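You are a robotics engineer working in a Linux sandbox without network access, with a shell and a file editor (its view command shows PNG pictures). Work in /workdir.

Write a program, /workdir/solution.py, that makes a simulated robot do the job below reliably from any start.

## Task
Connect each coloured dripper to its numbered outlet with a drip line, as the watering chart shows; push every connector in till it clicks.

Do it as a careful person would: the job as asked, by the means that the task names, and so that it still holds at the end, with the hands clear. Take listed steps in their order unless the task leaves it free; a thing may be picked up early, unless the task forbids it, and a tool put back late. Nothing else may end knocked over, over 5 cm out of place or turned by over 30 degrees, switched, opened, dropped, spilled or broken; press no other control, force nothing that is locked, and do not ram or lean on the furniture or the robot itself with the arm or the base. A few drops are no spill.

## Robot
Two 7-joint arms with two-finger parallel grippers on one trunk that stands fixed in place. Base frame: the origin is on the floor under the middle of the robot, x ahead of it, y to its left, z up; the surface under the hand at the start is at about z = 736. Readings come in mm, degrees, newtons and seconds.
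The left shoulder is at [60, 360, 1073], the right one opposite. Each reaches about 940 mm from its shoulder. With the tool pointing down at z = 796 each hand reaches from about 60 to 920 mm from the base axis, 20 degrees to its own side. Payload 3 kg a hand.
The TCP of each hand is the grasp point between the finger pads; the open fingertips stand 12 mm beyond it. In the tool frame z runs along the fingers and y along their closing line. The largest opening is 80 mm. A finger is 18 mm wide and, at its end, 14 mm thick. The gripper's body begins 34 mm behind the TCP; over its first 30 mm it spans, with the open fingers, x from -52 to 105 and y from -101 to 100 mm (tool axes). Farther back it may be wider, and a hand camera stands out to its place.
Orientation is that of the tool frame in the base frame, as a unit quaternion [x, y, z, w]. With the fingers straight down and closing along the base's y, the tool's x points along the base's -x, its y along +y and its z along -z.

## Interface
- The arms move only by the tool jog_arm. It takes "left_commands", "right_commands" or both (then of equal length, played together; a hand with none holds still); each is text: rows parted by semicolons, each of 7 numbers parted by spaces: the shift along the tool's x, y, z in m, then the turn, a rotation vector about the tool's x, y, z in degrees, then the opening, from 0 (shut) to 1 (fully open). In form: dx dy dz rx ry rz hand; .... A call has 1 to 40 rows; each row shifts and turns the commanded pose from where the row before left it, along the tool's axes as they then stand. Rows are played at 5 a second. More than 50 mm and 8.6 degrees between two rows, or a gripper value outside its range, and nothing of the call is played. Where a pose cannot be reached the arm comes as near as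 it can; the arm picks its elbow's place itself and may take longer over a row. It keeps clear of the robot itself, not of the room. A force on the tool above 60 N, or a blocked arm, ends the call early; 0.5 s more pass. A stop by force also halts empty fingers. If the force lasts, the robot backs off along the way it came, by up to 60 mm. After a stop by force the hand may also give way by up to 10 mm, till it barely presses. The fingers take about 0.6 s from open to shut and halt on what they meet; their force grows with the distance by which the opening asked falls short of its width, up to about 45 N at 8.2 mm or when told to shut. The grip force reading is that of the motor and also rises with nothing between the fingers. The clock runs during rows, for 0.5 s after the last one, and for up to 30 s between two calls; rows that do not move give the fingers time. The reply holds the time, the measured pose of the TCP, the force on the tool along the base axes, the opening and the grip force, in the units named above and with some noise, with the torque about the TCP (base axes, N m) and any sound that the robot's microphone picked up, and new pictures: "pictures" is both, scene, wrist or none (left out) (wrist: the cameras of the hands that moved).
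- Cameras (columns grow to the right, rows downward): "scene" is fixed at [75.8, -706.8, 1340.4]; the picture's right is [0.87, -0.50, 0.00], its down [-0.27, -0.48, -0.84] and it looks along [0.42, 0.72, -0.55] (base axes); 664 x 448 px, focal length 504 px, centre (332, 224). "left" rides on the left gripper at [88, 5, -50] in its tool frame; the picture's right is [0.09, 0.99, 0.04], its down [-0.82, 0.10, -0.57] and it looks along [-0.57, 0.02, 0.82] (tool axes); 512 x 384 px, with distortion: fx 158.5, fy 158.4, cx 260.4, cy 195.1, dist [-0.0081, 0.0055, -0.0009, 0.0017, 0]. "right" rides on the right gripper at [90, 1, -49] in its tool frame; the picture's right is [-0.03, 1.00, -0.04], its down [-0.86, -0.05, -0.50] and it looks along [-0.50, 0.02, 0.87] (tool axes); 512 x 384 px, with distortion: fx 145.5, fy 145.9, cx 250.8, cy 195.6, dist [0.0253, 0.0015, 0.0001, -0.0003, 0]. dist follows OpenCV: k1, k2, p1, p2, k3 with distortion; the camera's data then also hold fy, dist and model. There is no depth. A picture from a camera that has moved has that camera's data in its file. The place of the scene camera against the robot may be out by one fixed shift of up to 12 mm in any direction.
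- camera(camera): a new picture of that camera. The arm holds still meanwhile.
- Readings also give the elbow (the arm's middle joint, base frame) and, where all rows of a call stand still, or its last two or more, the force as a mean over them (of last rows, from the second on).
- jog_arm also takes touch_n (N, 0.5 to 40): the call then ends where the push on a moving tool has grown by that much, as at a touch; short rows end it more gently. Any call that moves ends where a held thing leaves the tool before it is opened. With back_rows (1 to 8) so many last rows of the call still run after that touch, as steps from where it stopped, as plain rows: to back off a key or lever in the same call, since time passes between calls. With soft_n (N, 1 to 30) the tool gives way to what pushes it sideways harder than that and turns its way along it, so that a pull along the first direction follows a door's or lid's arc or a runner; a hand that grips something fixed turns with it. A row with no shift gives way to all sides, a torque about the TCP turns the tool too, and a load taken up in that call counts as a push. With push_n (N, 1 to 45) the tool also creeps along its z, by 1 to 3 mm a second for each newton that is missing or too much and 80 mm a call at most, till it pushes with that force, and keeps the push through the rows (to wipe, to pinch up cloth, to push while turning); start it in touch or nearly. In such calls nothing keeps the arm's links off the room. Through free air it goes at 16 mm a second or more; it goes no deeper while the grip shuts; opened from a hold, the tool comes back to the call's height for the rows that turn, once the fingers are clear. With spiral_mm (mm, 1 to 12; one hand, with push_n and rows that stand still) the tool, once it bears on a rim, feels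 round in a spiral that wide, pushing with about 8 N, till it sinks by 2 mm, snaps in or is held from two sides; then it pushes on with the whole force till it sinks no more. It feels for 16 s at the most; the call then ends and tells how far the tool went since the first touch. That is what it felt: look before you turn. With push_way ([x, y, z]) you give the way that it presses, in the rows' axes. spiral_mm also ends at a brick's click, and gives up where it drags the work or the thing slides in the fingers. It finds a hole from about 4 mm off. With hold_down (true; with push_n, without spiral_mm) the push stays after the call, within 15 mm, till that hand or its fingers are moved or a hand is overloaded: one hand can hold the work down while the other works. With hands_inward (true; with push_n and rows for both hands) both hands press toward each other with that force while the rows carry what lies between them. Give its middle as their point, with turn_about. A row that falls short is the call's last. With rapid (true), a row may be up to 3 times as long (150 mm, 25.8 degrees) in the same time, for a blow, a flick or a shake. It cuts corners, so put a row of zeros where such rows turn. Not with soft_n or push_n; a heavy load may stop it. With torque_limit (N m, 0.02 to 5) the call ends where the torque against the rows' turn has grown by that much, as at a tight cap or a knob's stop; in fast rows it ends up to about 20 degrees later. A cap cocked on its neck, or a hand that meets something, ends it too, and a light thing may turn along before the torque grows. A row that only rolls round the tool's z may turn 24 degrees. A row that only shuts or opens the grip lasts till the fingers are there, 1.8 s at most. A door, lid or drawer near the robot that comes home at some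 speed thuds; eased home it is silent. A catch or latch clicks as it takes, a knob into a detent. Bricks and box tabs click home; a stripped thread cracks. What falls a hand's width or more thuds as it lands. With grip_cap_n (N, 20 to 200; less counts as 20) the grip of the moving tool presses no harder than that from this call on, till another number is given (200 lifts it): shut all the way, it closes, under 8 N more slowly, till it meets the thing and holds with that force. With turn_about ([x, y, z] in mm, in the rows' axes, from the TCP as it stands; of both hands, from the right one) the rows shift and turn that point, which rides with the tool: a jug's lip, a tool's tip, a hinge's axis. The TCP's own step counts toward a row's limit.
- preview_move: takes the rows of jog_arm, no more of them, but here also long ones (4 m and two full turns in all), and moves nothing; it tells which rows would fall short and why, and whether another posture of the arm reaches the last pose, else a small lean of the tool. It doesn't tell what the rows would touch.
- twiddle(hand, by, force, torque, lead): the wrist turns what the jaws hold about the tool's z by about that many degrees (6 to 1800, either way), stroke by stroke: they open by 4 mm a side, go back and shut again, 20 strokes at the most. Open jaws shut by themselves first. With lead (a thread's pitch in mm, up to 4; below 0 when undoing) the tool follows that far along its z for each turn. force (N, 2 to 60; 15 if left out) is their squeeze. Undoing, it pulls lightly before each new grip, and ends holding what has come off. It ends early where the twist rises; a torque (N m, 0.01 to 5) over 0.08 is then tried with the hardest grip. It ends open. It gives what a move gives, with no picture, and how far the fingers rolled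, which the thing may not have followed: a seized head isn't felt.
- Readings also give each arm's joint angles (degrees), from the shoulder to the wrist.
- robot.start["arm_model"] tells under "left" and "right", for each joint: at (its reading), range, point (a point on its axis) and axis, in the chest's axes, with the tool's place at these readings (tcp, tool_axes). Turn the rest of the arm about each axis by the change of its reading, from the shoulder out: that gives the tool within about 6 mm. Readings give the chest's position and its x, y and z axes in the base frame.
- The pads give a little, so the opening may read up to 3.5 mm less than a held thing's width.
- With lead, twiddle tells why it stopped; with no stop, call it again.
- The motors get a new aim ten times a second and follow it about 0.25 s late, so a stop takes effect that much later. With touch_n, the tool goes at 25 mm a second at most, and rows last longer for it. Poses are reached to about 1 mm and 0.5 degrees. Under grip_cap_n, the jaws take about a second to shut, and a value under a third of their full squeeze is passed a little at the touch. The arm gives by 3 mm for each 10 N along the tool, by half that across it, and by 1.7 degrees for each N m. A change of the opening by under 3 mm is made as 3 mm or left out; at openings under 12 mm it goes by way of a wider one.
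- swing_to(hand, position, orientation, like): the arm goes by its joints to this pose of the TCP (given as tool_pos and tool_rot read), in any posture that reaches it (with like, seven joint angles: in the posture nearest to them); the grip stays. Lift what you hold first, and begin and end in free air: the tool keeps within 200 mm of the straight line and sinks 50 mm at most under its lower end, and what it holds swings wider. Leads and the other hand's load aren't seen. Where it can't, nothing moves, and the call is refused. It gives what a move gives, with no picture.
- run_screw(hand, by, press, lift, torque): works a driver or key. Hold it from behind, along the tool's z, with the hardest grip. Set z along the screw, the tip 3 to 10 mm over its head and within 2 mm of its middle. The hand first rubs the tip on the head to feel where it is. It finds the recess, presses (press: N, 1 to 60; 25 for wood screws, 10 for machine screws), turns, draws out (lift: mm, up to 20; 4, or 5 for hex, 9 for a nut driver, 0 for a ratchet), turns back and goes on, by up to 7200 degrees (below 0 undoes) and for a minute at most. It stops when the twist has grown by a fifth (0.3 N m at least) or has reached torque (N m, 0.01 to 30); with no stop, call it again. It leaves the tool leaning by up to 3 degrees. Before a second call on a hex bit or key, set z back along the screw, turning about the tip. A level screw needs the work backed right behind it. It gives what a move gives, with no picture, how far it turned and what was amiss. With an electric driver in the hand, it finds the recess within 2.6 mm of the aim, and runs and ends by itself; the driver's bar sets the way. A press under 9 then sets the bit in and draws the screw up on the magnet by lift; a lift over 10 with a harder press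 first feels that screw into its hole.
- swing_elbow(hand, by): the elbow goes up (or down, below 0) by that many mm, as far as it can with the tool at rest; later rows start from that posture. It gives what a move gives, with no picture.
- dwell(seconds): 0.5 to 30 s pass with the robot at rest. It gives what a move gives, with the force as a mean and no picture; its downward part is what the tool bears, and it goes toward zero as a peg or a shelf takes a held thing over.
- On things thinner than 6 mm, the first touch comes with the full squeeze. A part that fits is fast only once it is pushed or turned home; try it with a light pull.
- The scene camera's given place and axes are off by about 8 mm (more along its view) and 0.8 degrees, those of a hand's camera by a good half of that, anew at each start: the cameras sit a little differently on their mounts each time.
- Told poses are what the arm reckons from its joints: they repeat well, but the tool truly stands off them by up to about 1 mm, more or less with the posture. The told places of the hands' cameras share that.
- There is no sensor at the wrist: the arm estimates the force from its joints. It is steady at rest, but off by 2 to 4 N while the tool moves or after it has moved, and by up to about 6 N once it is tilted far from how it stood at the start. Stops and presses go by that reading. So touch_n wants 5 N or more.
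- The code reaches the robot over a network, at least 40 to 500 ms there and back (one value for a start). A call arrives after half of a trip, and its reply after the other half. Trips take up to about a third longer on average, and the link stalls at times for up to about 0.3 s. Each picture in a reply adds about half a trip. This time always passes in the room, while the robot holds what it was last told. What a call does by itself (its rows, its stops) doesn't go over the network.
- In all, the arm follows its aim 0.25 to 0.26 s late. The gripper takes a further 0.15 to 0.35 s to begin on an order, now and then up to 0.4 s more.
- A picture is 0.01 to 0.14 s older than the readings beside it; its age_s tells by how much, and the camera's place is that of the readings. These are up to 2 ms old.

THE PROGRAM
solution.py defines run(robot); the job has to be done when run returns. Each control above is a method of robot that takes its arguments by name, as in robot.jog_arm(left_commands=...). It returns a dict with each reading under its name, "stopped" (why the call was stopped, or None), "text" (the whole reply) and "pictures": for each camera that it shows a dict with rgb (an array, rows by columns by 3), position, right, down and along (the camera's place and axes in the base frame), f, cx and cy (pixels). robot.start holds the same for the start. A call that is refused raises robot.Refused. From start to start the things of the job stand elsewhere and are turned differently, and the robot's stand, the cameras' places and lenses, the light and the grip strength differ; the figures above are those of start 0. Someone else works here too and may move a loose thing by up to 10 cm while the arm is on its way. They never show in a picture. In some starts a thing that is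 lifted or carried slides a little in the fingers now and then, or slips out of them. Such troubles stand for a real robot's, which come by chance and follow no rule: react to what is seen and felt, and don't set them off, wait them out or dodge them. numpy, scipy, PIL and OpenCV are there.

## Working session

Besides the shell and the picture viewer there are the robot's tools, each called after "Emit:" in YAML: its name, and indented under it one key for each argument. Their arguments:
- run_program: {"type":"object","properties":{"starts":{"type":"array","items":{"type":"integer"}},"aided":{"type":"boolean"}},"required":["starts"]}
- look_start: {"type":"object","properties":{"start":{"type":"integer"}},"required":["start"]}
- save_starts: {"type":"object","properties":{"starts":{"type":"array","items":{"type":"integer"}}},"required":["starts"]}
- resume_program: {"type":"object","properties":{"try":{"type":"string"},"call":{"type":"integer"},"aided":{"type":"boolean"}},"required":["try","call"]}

Start 0 reads:
time: 0.0
left_tool_pos: [654.6, 221.4, 1080.3]
left_tool_rot: [0.0, 1.0, 0.0, 0.0]
left_wrist_force: [0.0, 0.0, 0.0]
left_moment: [0.0, 0.0, 0.0]
left_opening: 79.9
left_gripper_force: 0.0
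left_joint angles: [9.3, 10.5, 4.1, 103.7, -0.8, 65.9, 13.6]
left_elbow: [195.2, 332.0, 1368.9]
right_tool_pos: [505.0, -189.8, 1110.1]
right_tool_rot: [-0.001, 1.0, 0.0, -0.001]
right_wrist_force: [0.0, 0.0, 0.0]
right_moment: [0.0, 0.0, 0.0]
right_opening: 79.9
right_gripper_force: 0.0
right_joint angles: [12.6, -13.9, 7.7, 128.0, 2.1, 65.9, 19.2]
right_elbow: [60.9, -348.2, 1398.9]
chest position: [0.1, -0.1, 1073.1]
chest axes: [[1.0, 0.0, 0.0], [0.0, 1.0, 0.0], [0.0, 0.0, 1.0]]
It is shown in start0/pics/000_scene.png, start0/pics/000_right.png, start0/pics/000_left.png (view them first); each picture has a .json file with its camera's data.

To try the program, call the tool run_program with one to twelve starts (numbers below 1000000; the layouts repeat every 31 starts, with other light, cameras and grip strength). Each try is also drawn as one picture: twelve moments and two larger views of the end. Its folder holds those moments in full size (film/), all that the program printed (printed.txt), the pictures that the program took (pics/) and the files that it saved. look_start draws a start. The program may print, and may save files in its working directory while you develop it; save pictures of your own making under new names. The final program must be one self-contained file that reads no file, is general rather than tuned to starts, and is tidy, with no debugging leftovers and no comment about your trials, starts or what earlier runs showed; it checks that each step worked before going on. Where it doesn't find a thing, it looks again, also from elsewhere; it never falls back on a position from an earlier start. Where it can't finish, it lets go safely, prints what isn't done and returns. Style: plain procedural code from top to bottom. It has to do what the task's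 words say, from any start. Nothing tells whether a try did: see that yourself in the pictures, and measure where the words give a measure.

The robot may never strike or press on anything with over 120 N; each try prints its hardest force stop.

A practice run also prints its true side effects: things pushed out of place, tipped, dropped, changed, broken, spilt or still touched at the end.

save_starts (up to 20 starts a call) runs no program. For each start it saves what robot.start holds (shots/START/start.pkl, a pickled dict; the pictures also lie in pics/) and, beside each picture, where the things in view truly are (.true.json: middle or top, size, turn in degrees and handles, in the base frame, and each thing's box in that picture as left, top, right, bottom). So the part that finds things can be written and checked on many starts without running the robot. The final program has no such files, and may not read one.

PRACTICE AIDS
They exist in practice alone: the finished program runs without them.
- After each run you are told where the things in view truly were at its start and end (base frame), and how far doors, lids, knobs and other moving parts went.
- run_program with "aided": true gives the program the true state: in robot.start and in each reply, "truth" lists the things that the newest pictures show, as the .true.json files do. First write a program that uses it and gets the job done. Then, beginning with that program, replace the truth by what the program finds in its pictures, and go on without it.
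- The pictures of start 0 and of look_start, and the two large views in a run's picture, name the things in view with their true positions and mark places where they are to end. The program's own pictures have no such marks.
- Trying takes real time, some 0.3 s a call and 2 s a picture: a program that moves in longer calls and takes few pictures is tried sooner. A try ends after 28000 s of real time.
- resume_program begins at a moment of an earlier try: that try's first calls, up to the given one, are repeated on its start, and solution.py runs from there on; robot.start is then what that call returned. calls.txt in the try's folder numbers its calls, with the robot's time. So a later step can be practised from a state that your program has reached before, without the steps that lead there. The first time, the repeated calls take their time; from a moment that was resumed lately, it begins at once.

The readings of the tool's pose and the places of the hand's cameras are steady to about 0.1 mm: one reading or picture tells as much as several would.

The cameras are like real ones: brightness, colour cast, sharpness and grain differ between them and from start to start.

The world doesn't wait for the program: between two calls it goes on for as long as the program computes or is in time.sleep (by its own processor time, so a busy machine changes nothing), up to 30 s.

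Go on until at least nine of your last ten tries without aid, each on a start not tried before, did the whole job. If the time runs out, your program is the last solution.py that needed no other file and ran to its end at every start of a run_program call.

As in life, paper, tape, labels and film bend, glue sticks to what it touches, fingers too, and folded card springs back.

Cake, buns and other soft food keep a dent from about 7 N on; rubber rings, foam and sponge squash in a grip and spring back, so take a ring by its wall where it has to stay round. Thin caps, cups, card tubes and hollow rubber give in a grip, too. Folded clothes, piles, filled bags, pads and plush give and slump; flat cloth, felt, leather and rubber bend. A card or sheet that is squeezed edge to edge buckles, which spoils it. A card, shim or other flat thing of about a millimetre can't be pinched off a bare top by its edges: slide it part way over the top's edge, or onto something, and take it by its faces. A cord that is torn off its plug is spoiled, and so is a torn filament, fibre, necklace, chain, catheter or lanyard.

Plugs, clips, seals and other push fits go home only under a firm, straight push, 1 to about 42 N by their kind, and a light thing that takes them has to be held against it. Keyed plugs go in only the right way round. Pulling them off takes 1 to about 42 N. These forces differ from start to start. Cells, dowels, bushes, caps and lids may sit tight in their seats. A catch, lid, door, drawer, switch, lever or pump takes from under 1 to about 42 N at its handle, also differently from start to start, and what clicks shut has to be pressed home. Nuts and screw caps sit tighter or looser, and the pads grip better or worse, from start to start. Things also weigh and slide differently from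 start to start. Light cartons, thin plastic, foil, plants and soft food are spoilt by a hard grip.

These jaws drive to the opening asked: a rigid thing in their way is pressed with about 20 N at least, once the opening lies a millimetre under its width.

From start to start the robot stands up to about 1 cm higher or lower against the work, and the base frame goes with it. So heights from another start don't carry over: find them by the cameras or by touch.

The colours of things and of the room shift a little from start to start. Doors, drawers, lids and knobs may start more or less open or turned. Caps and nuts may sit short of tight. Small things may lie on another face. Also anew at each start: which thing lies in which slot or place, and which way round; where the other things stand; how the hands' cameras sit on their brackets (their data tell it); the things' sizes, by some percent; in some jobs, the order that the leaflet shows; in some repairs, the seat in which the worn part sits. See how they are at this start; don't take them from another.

```bash
cd /workdir; ls -laR . | head -50; cat start0/pics/*.json; nproc; python3 -c "import cv2, scipy, numpy; print(cv2.__version__, scipy.__version__, numpy.__version__)"
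```

```text
.:
total 16
drwxr-xr-x  4 agent agent 4096 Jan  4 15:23 .
drwxr-xr-x 22 root  root  4096 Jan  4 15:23 ..
drwxr-xr-x  2 agent agent 4096 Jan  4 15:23 pics
drwxr-xr-x  3 agent agent 4096 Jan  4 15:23 start0

./pics:
total 8
drwxr-xr-x 2 agent agent 4096 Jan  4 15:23 .
drwxr-xr-x 4 agent agent 4096 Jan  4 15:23 ..

./start0:
total 12
drwxr-xr-x 3 agent agent 4096 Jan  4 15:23 .
drwxr-xr-x 4 agent agent 4096 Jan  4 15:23 ..
drwxr-xr-x 2 agent agent 4096 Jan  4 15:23 pics

./start0/pics:
total 1148
drwxr-xr-x 2 agent agent   4096 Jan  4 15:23 .
drwxr-xr-x 3 agent agent   4096 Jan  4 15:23 ..
-rw-r--r-- 1 agent agent    273 Jan  1  1970 000_left.json
-rw-r--r-- 1 agent agent 275399 Jan  1  1970 000_left.png
-rw-r--r-- 1 agent agent    274 Jan  1  1970 000_right.json
-rw-r--r-- 1 agent agent 351735 Jan  1  1970 000_right.png
-rw-r--r-- 1 agent agent    196 Jan  1  1970 000_scene.json
-rw-r--r-- 1 agent agent 520364 Jan  1  1970 000_scene.png
{"position": [566.7, 226.0, 1129.2], "right": [-0.0928, 0.9947, -0.045], "down": [0.817, 0.1019, 0.5675], "along": [0.569, 0.0158, -0.8221], "f": 158.5, "cx": 260.4, "cy": 195.1, "fy": 158.4, "dist": [-0.0081, 0.0055, -0.0009, 0.0017, 0], "model": "radial", "age_s": 0.035}{"position": [414.4, -188.5, 1158.5], "right": [0.0294, 0.9987, 0.0434], "down": [0.8658, -0.0471, 0.4983], "along": [0.4996, 0.0229, -0.866], "f": 145.5, "cx": 250.8, "cy": 195.6, "fy": 145.9, "dist": [0.0253, 0.0015, 0.0001, -0.0003, 0], "model": "radial", "age_s": 0.032}{"position": [75.8, -706.8, 1340.4], "right": [0.8672, -0.4979, 0.0], "down": [-0.2735, -0.4764, -0.8356], "along": [0.4161, 0.7246, -0.5494], "f": 504.2, "cx": 332.0, "cy": 224.0, "age_s": 0.017}2
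4.12.0 1.16.1 2.3.5
```

View /workdir/start0/pics/000_scene.png

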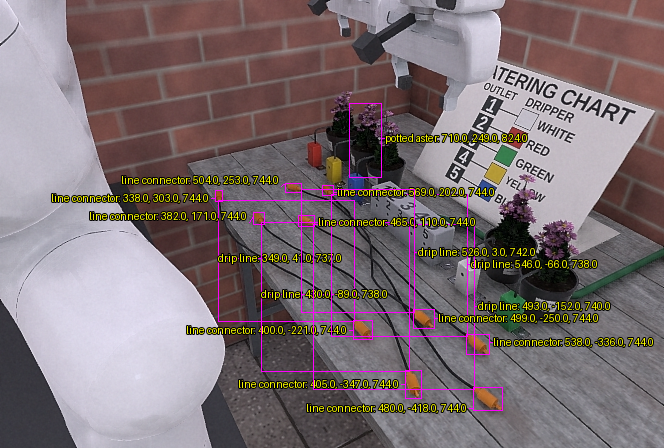

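View /workdir/start0/pics/000_right.png

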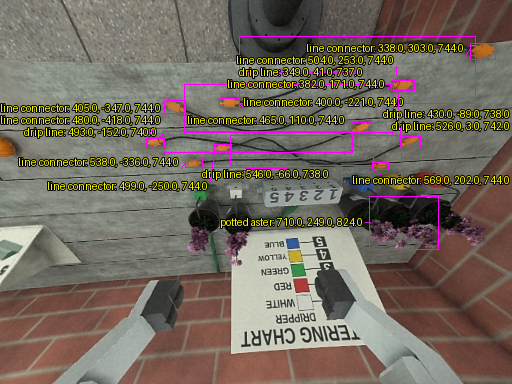

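View /workdir/start0/pics/000_left.png

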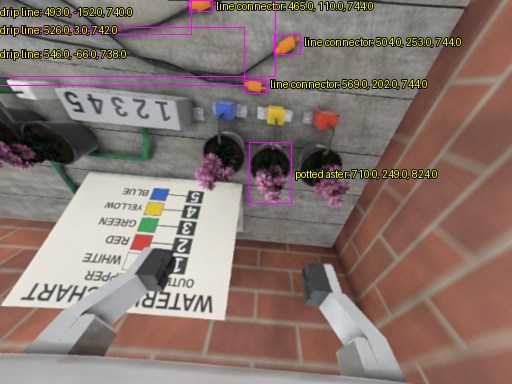

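Emit:
save_starts:
  starts: [0,1,2,3,4,5,6,7,8,9,10,11]

```text
shots/0: start.pkl, pics/000_scene.true.json, pics/000_right.true.json, pics/000_left.true.json
shots/1: start.pkl, pics/000_scene.true.json, pics/000_right.true.json, pics/000_left.true.json
shots/2: start.pkl, pics/000_scene.true.json, pics/000_right.true.json, pics/000_left.true.json
shots/3: start.pkl, pics/000_scene.true.json, pics/000_right.true.json, pics/000_left.true.json
shots/4: start.pkl, pics/000_scene.true.json, pics/000_right.true.json, pics/000_left.true.json
shots/5: start.pkl, pics/000_scene.true.json, pics/000_right.true.json, pics/000_left.true.json
shots/6: start.pkl, pics/000_scene.true.json, pics/000_right.true.json, pics/000_left.true.json
shots/7: start.pkl, pics/000_scene.true.json, pics/000_right.true.json, pics/000_left.true.json
shots/8: start.pkl, pics/000_scene.true.json, pics/000_right.true.json, pics/000_left.true.json
shots/9: start.pkl, pics/000_scene.true.json, pics/000_right.true.json, pics/000_left.true.json
shots/10: start.pkl, pics/000_scene.true.json, pics/000_right.true.json, pics/000_left.true.json
shots/11: start.pkl, pics/000_scene.true.json, pics/000_right.true.json, pics/000_left.true.json
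```

```bash
cd /workdir; ls shots/0 shots/0/pics; cat shots/0/pics/000_scene.true.json; echo; python3 -c "
import pickle
d=pickle.load(open('shots/0/start.pkl','rb'))
for k,v in d.items():
    if k=='pictures':
        for c,p in v.items():
            print(c,{a:(b if a!='rgb' else b.shape) for a,b in p.items()})
    else: print(k,repr(v))
"
```

```text
shots/0:
pics
start.pkl

shots/0/pics:
000_left.json
000_left.png
000_left.true.json
000_right.json
000_right.png
000_right.true.json
000_scene.json
000_scene.png
000_scene.true.json
{"time_s": 0.0, "things": [{"name": "drip line", "centre": [349.0, 41.0, 737.0], "corners": [[332.0, 283.0, 743.0], [399.0, -201.0, 744.0], [399.0, -201.0, 744.0], [332.0, 283.0, 743.0]], "top_z": 744.0, "box": [218, 200, 354, 321]}, {"name": "line connector", "centre": [338.0, 303.0, 744.0], "size": [16.0, 16.0, 45.0], "yaw": -8.0, "tilt": 91, "foot_top_z": [734.0, 754.0], "box": [215, 190, 222, 201]}, {"name": "line connector", "centre": [400.0, -221.0, 744.0], "size": [16.0, 16.0, 45.0], "yaw": -178.0, "tilt": 90, "foot_top_z": [734.0, 753.0], "box": [353, 320, 372, 339]}, {"name": "drip line", "centre": [430.0, -89.0, 738.0], "corners": [[381.0, 151.0, 744.0], [413.0, -328.0, 744.0], [413.0, -328.0, 744.0], [381.0, 151.0, 744.0]], "top_z": 744.0, "box": [261, 222, 409, 371]}, {"name": "line connector", "centre": [382.0, 171.0, 744.0], "size": [16.0, 16.0, 45.0], "yaw": -1.0, "tilt": 90, "foot_top_z": [734.0, 753.0], "box": [253, 212, 264, 224]}, {"name": "line connector", "centre": [405.0, -347.0, 744.0], "size": [16.0, 16.0, 45.0], "yaw": 158.0, "tilt": 90, "foot_top_z": [734.0, 753.0], "box": [405, 370, 421, 398]}, {"name": "drip line", "centre": [546.0, -66.0, 738.0], "corners": [[537.0, -315.0, 744.0], [537.0, -315.0, 744.0], [567.0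, 182.0, 744.0], [567.0, 182.0, 744.0]], "top_z": 744.0, "box": [331, 194, 467, 336]}, {"name": "line connector", "centre": [569.0, 202.0, 744.0], "size": [16.0, 16.0, 45.0], "yaw": -4.0, "tilt": 90, "foot_top_z": [734.0, 753.0], "box": [322, 185, 333, 195]}, {"name": "line connector", "centre": [538.0, -336.0, 744.0], "size": [16.0, 16.0, 45.0], "yaw": -178.0, "tilt": 90, "foot_top_z": [734.0, 753.0], "box": [466, 334, 489, 354]}, {"name": "drip line", "centre": [493.0, -152.0, 740.0], "corners": [[472.0, 91.0, 744.0], [477.0, -398.0, 744.0], [477.0, -398.0, 744.0], [472.0, 91.0, 744.0]], "top_z": 744.0, "box": [313, 224, 474, 389]}, {"name": "line connector", "centre": [465.0, 110.0, 744.0], "size": [16.0, 16.0, 45.0], "yaw": 21.0, "tilt": 90, "foot_top_z": [734.0, 753.0], "box": [298, 215, 314, 226]}, {"name": "line connector", "centre": [480.0, -418.0, 744.0], "size": [16.0, 16.0, 45.0], "yaw": -170.0, "tilt": 90, "foot_top_z": [734.0, 753.0], "box": [473, 387, 502, 410]}, {"name": "drip line", "centre": [526.0, 3.0, 742.0], "corners": [[497.0, -230.0, 745.0], [497.0, -230.0, 745.0], [515.0, 235.0, 744.0], [515.0, 235.0, 744.0]], "top_z": 751.0, "box": [301, 189, 414, 312]}, {"name": "line connector", "centre": [504.0, 253.0, 744.0], "size": [16.0, 16.0, 45.0], "yaw": 30.0, "tilt": 90, "foot_top_z": [735.0, 753.0], "box": [285, 183, 301, 192]}, {"name": "line connector", "centre": [499.0, -250.0, 744.0], "size": [16.0, 16.0, 45.0], "yaw": -6.0, "tilt": 88, "foot_top_z": [734.0, 754.0], "box": [413, 309, 434, 328]}, {"name": "potted aster", "centre": [710.0, 249.0, 824.0], "size": [92.0, 90.0, 176.0], "yaw": -108.0, "tilt": 0, "foot_top_z": [736.0, 911.0], "box": [349, 103, 381, 177]}]}
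stopped None
text 'time: 0.0\nleft_tool_pos: [654.6, 221.4, 1080.3]\nleft_tool_rot: [0.0, 1.0, 0.0, 0.0]\nleft_wrist_force: [0.0, 0.0, 0.0]\nleft_moment: [0.0, 0.0, 0.0]\nleft_opening: 79.9\nleft_gripper_force: 0.0\nleft_joint angles: [9.3, 10.5, 4.1, 103.7, -0.8, 65.9, 13.6]\nleft_elbow: [195.2, 332.0, 1368.9]\nright_tool_pos: [505.0, -189.8, 1110.1]\nright_tool_rot: [-0.001, 1.0, 0.0, -0.001]\nright_wrist_force: [0.0, 0.0, 0.0]\nright_moment: [0.0, 0.0, 0.0]\nright_opening: 79.9\nright_gripper_force: 0.0\nright_joint angles: [12.6, -13.9, 7.7, 128.0, 2.1, 65.9, 19.2]\nright_elbow: [60.9, -348.2, 1398.9]\nchest position: [0.1, -0.1, 1073.1]\nchest axes: [[1.0, 0.0, 0.0], [0.0, 1.0, 0.0], [0.0, 0.0, 1.0]]'
time 0.0
left_tool_pos [654.6, 221.4, 1080.3]
left_tool_rot [0.0, 1.0, 0.0, 0.0]
left_wrist_force [0.0, 0.0, 0.0]
left_moment [0.0, 0.0, 0.0]
left_opening 79.9
left_gripper_force 0.0
left_joint angles [9.3, 10.5, 4.1, 103.7, -0.8, 65.9, 13.6]
left_elbow [195.2, 332.0, 1368.9]
right_tool_pos [505.0, -189.8, 1110.1]
right_tool_rot [-0.001, 1.0, 0.0, -0.001]
right_wrist_force [0.0, 0.0, 0.0]
right_moment [0.0, 0.0, 0.0]
right_opening 79.9
right_gripper_force 0.0
right_joint angles [12.6, -13.9, 7.7, 128.0, 2.1, 65.9, 19.2]
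right_elbow [60.9, -348.2, 1398.9]
chest position [0.1, -0.1, 1073.1]
chest axes [[1.0, 0.0, 0.0], [0.0, 1.0, 0.0], [0.0, 0.0, 1.0]]
scene {'position': array([  75.8, -706.8, 1340.4]), 'right': array([ 0.8672, -0.4979,  0.    ]), 'down': array([-0.2735, -0.4764, -0.8356]), 'along': array([ 0.4161,  0.7246, -0.5494]), 'f': 504.2, 'cx': 332.0, 'cy': 224.0, 'age_s': 0.017, 'rgb': (448, 664, 3)}
right {'position': array([ 414.4, -188.5, 1158.5]), 'right': array([0.0294, 0.9987, 0.0434]), 'down': array([ 0.8658, -0.0471,  0.4983]), 'along': array([ 0.4996,  0.0229, -0.866 ]), 'f': 145.5, 'cx': 250.8, 'cy': 195.6, 'fy': 145.9, 'dist': array([ 0.0253,  0.0015,  0.0001, -0.0003,  0.    ]), 'model': 'radial', 'age_s': 0.032, 'rgb': (384, 512, 3)}
left {'position': array([ 566.7,  226. , 1129.2]), 'right': array([-0.0928,  0.9947, -0.045 ]), 'down': array([0.817 , 0.1019, 0.5675]), 'along': array([ 0.569 ,  0.0158, -0.8221]), 'f': 158.5, 'cx': 260.4, 'cy': 195.1, 'fy': 158.4, 'dist': array([-0.0081,  0.0055, -0.0009,  0.0017,  0.    ]), 'model': 'radial', 'age_s': 0.035, 'rgb': (384, 512, 3)}
arm_model {'left': {'at': [9.27, 10.46, 4.13, 103.66, -0.82, 65.9, 13.64], 'range': [[-164.0, 164.0], [-99.0, 99.0], [-164.0, 164.0], [6.0, 174.0], [-164.0, 164.0], [-33.0, 179.0], [-209.0, 119.0]], 'point': [[60.0, 360.0, 0.0], [60.0, 360.0, 0.0], [116.6, 350.8, 310.8], [195.5, 331.9, 295.8], [569.1, 242.2, 214.4], [569.1, 242.2, 214.4], [654.7, 221.4, 107.4]], 'axis': [[0.0, 0.0, -1.0], [0.1612, 0.9869, 0.0], [-0.1791, 0.0292, -0.9834], [0.2306, 0.973, -0.0131], [-0.8871, 0.2157, 0.4081], [0.2363, 0.9717, 0.0], [-0.0003, 0.0001, 1.0]], 'slides': [False, False, False, False, False, False, False], 'tcp': [654.7, 221.4, 7.4], 'tool_axes': [[-1.0, 0.0004, -0.0003], [0.0004, 1.0, -0.0001], [0.0003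, -0.0001, -1.0]]}, 'right': {'at': [12.63, -13.95, 7.72, 128.05, 2.06, 65.86, 19.2], 'range': [[-164.0, 164.0], [-99.0, 99.0], [-164.0, 164.0], [6.0, 174.0], [-164.0, 164.0], [-33.0, 179.0], [-209.0, 119.0]], 'point': [[60.0, -360.0, 0.0], [60.0, -360.0, 0.0], [-14.3, -376.6, 306.7], [60.7, -348.5, 326.4], [422.2, -218.9, 244.1], [422.2, -218.9, 244.1], [505.1, -189.8, 137.0]], 'axis': [[0.0, 0.0, 1.0], [-0.2186, 0.9758, 0.0], [-0.2352, -0.0527, 0.9705], [-0.3439, 0.9385, -0.0324], [0.8609, 0.3013, -0.4101], [-0.3302, 0.9439, 0.0003], [-0.0013, -0.0001, -1.0]], 'slides': [False, False, False, False, False, False, False], 'tcp': [505.0, -189.8, 37.0], 'tool_axes': [[-1.0, -0.0014, 0.0013], [-0.0014, 1.0, -0.0001], [-0.0013, -0.0001, -1.0]]}}
```

```bash
cd /workdir; mkdir -p v; python3 -c "
import cv2,numpy as np
im=cv2.imread('shots/0/pics/000_scene.png')
cv2.imwrite('v/a.png',cv2.resize(im[40:448,170:664],None,fx=3,fy=3,interpolation=cv2.INTER_CUBIC))
ims=[cv2.imread(f'shots/{i}/pics/000_scene.png') for i in range(12)]
print([i.shape for i in ims])
ims=[cv2.resize(i,(664,448)) for i in ims]
cv2.imwrite('v/b.png',np.vstack([np.hstack(ims[i*3:i*3+3]) for i in range(4)]))
"
```

```text
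[(448, 664, 3), (448, 664, 3), (448, 664, 3), (448, 664, 3), (448, 664, 3), (448, 664, 3), (448, 664, 3), (448, 664, 3), (448, 664, 3), (448, 664, 3), (448, 664, 3), (448, 664, 3)]
```

View /workdir/v/a.png

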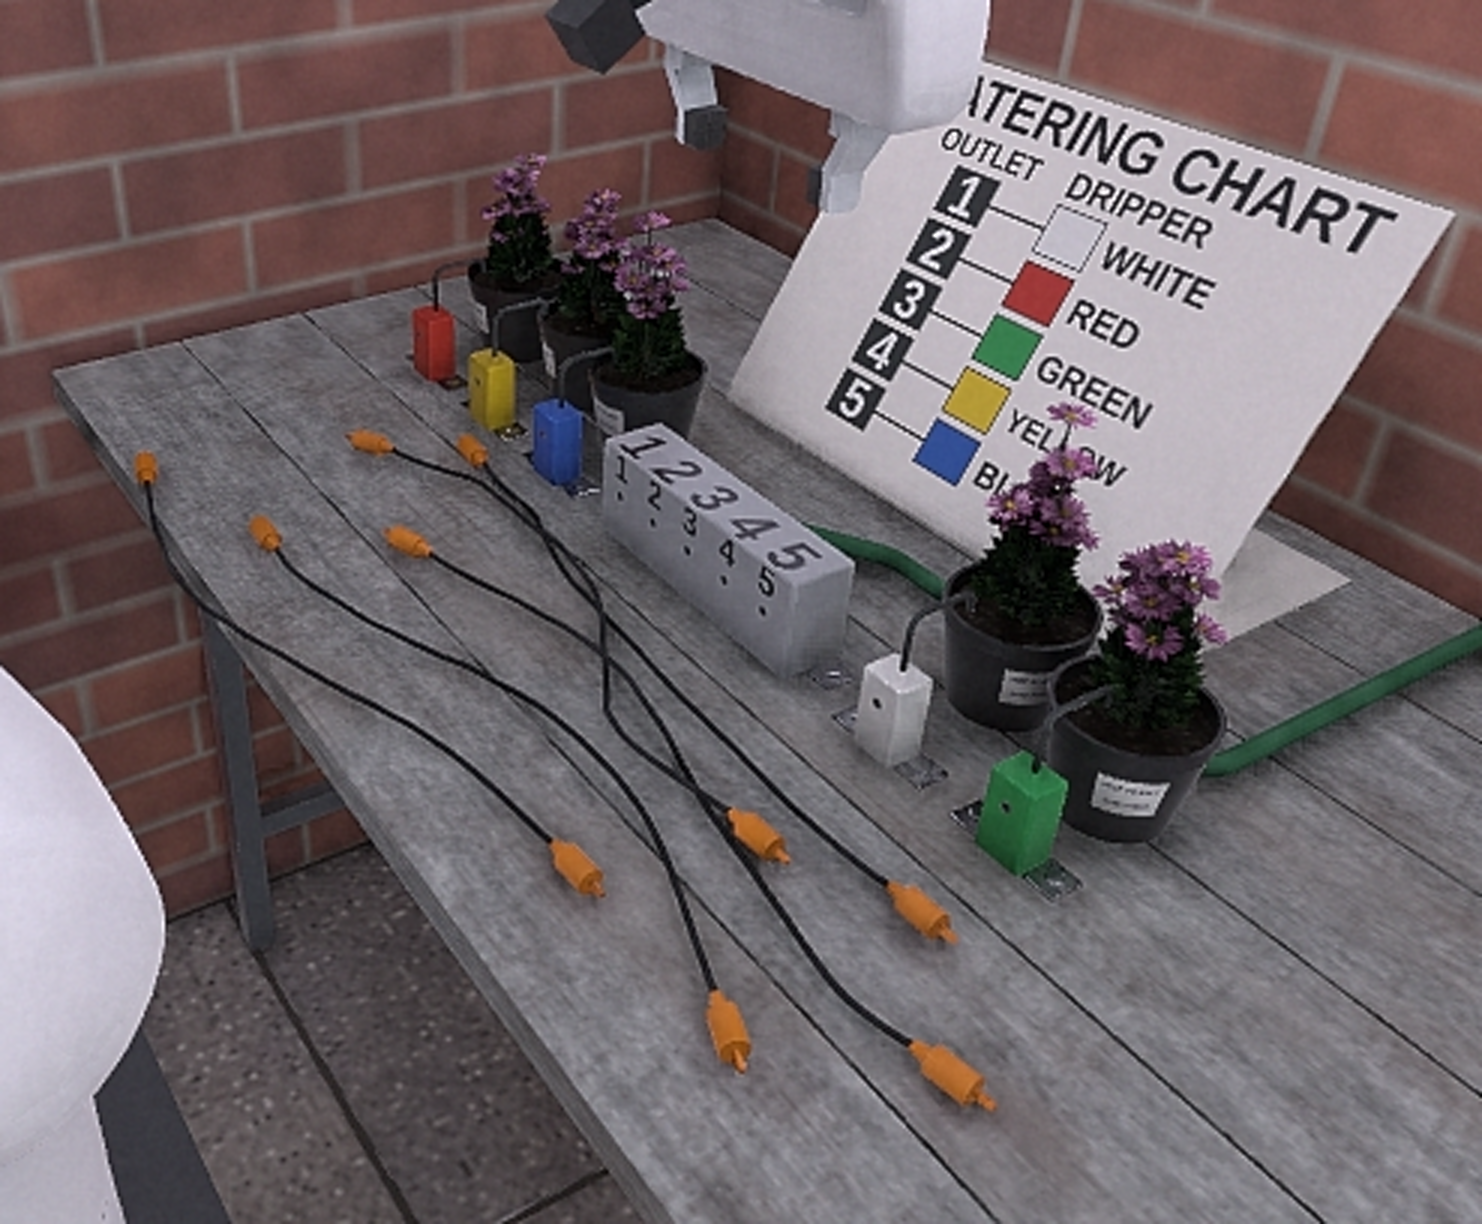

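View /workdir/v/b.png

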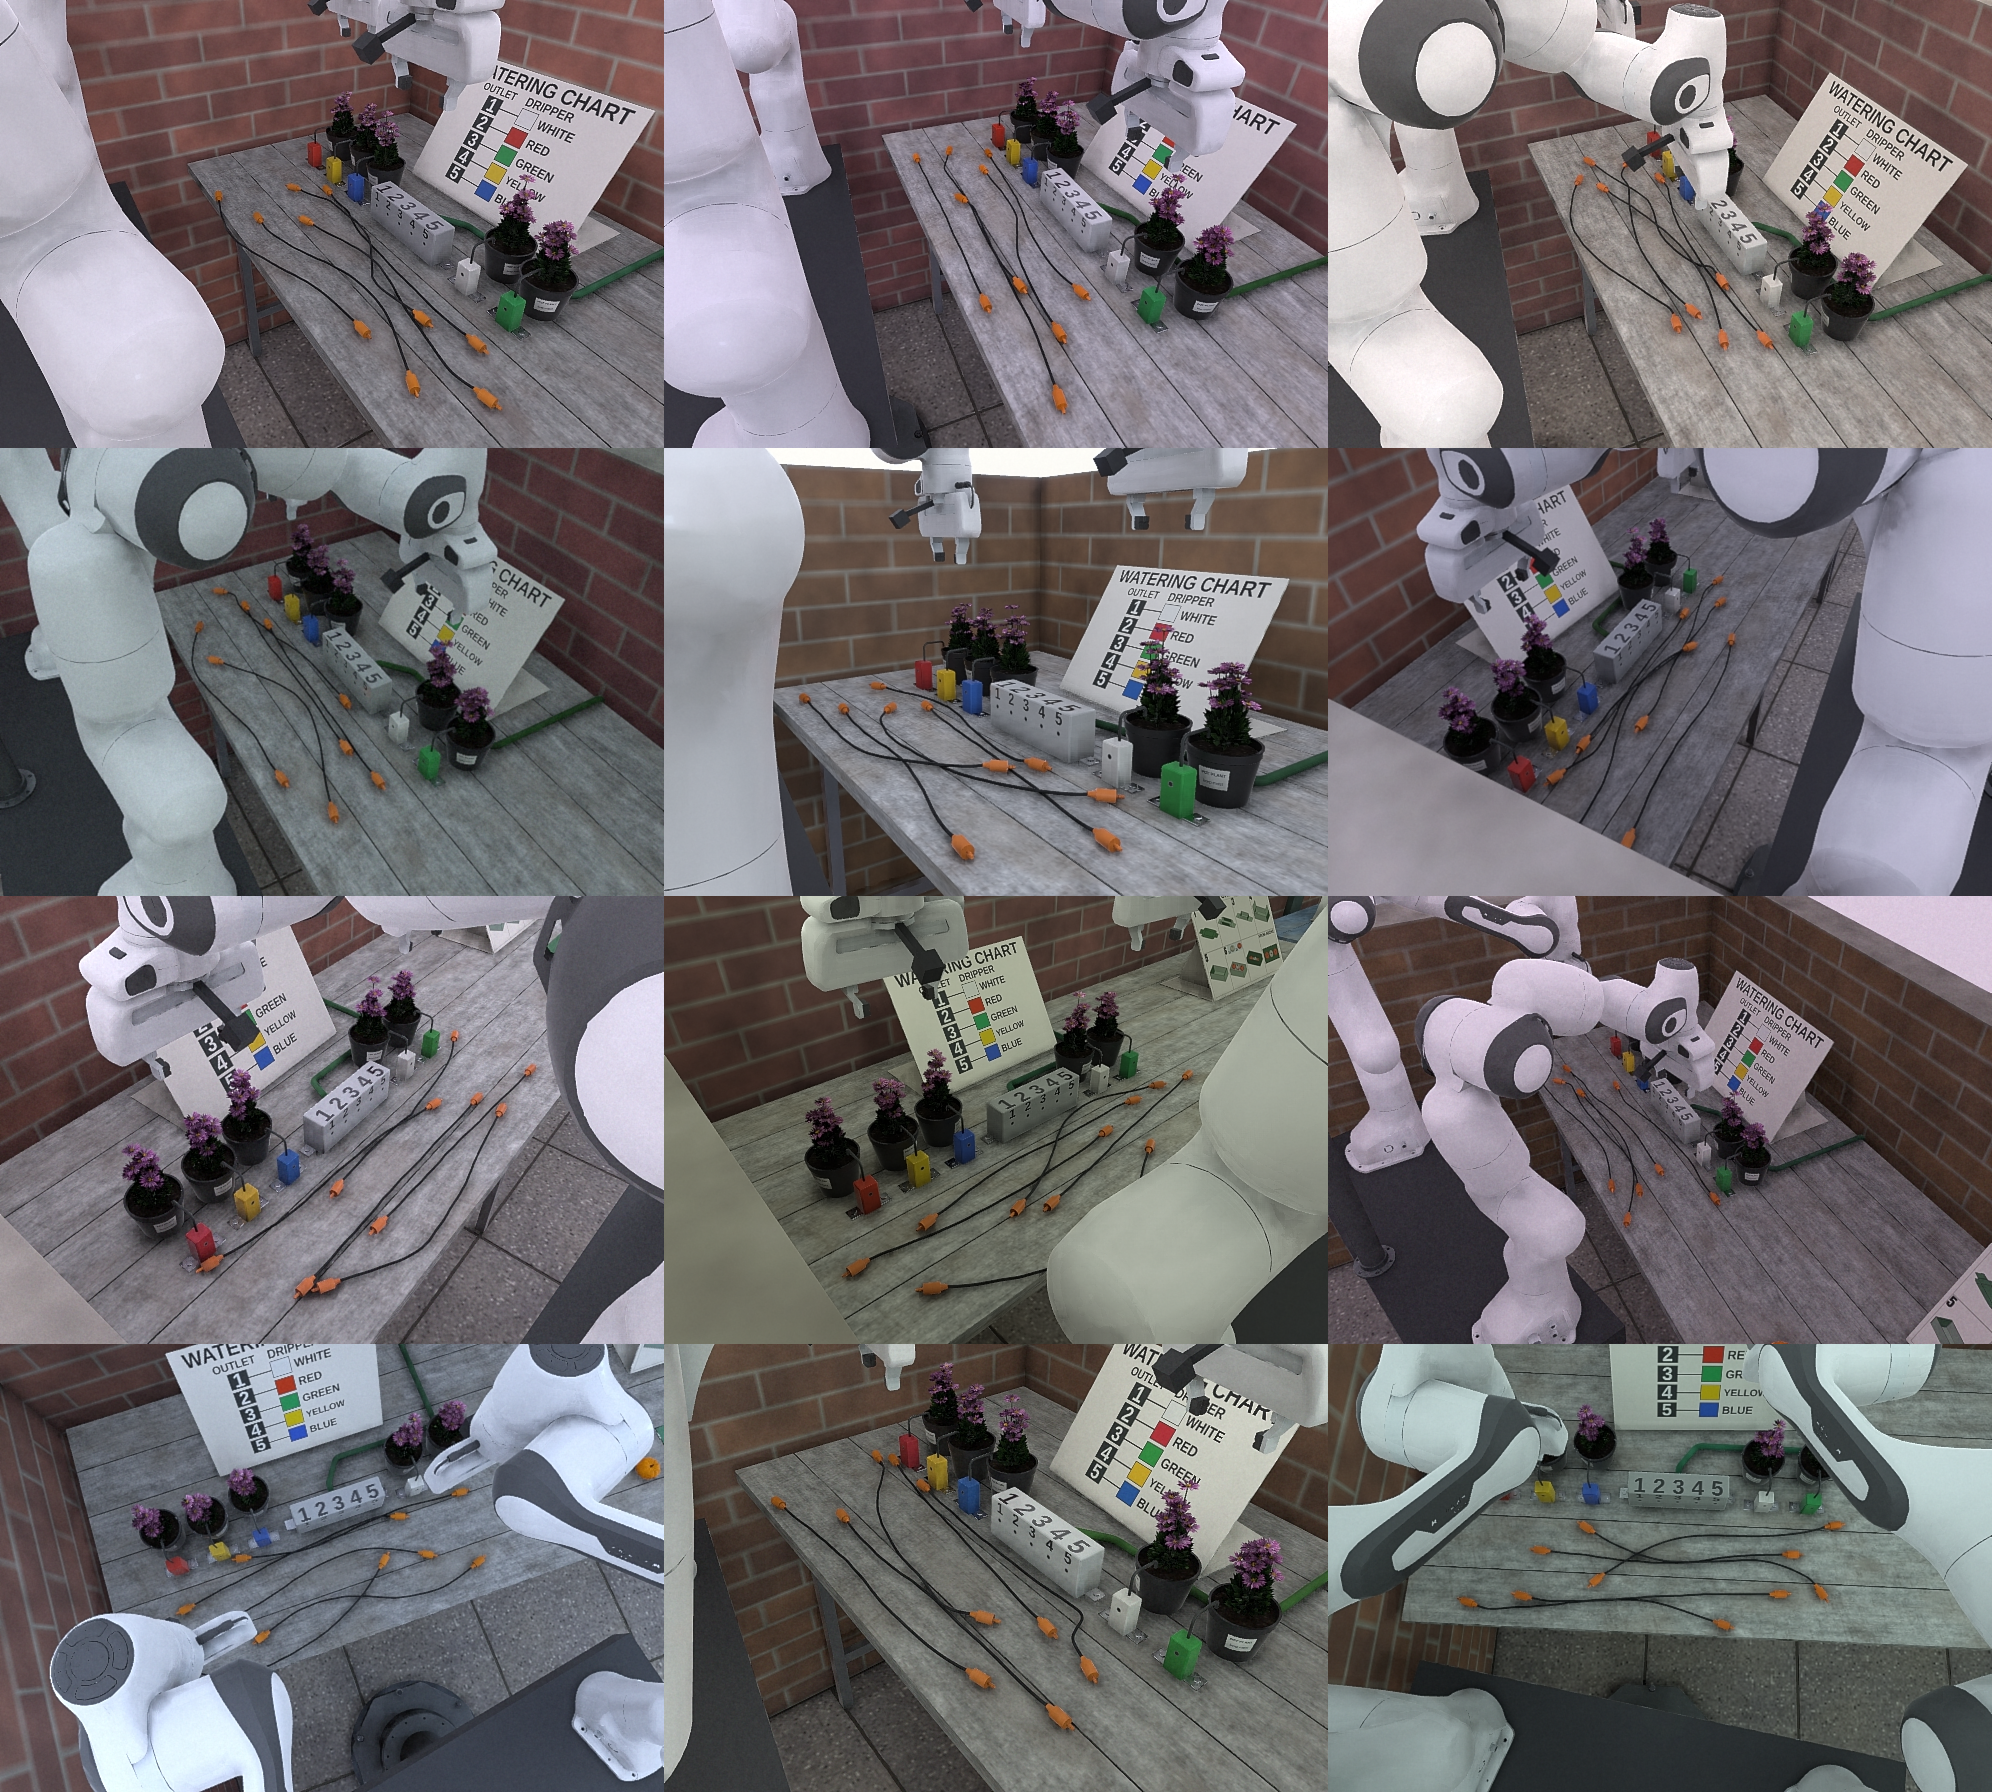

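Emit:
save_starts:
  starts: [12,13,14,15,16,17,18,19,20,21,22,23,24,25,26,27,28,29,30]

```text
shots/12: start.pkl, pics/000_scene.true.json, pics/000_right.true.json, pics/000_left.true.json
shots/13: start.pkl, pics/000_scene.true.json, pics/000_right.true.json, pics/000_left.true.json
shots/14: start.pkl, pics/000_scene.true.json, pics/000_right.true.json, pics/000_left.true.json
shots/15: start.pkl, pics/000_scene.true.json, pics/000_right.true.json, pics/000_left.true.json
shots/16: start.pkl, pics/000_scene.true.json, pics/000_right.true.json, pics/000_left.true.json
start 17: the simulator could not run this start; take another
shots/18: start.pkl, pics/000_scene.true.json, pics/000_right.true.json, pics/000_left.true.json
shots/19: start.pkl, pics/000_scene.true.json, pics/000_right.true.json, pics/000_left.true.json
shots/20: start.pkl, pics/000_scene.true.json, pics/000_right.true.json, pics/000_left.true.json
shots/21: start.pkl, pics/000_scene.true.json, pics/000_right.true.json, pics/000_left.true.json
shots/22: start.pkl, pics/000_scene.true.json, pics/000_right.true.json, pics/000_left.true.json
shots/23: start.pkl, pics/000_scene.true.json, pics/000_right.true.json, pics/000_left.true.json
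shots/24: start.pkl, pics/000_scene.true.json, pics/000_right.true.json, pics/000_left.true.json
shots/25: start.pkl, pics/000_scene.true.json, pics/000_right.true.json, pics/000_left.true.json
shots/26: start.pkl, pics/000_scene.true.json, pics/000_right.true.json, pics/000_left.true.json
shots/27: start.pkl, pics/000_scene.true.json, pics/000_right.true.json, pics/000_left.true.json
shots/28: start.pkl, pics/000_scene.true.json, pics/000_right.true.json, pics/000_left.true.json
shots/29: start.pkl, pics/000_scene.true.json, pics/000_right.true.json, pics/000_left.true.json
shots/30: start.pkl, pics/000_scene.true.json, pics/000_right.true.json, pics/000_left.true.json
```

```bash
cd /workdir; python3 -c "
import cv2,numpy as np
ims=[np.hstack([cv2.imread(f'shots/{i}/pics/000_{s}.png')[::-1,::-1] for s in ('left','right')]) for i in range(10)]
cv2.imwrite('v/b.png',np.vstack([np.hstack(ims[i*2:i*2+2]) for i in range(5)]))
"
```

```text
(no output)
```

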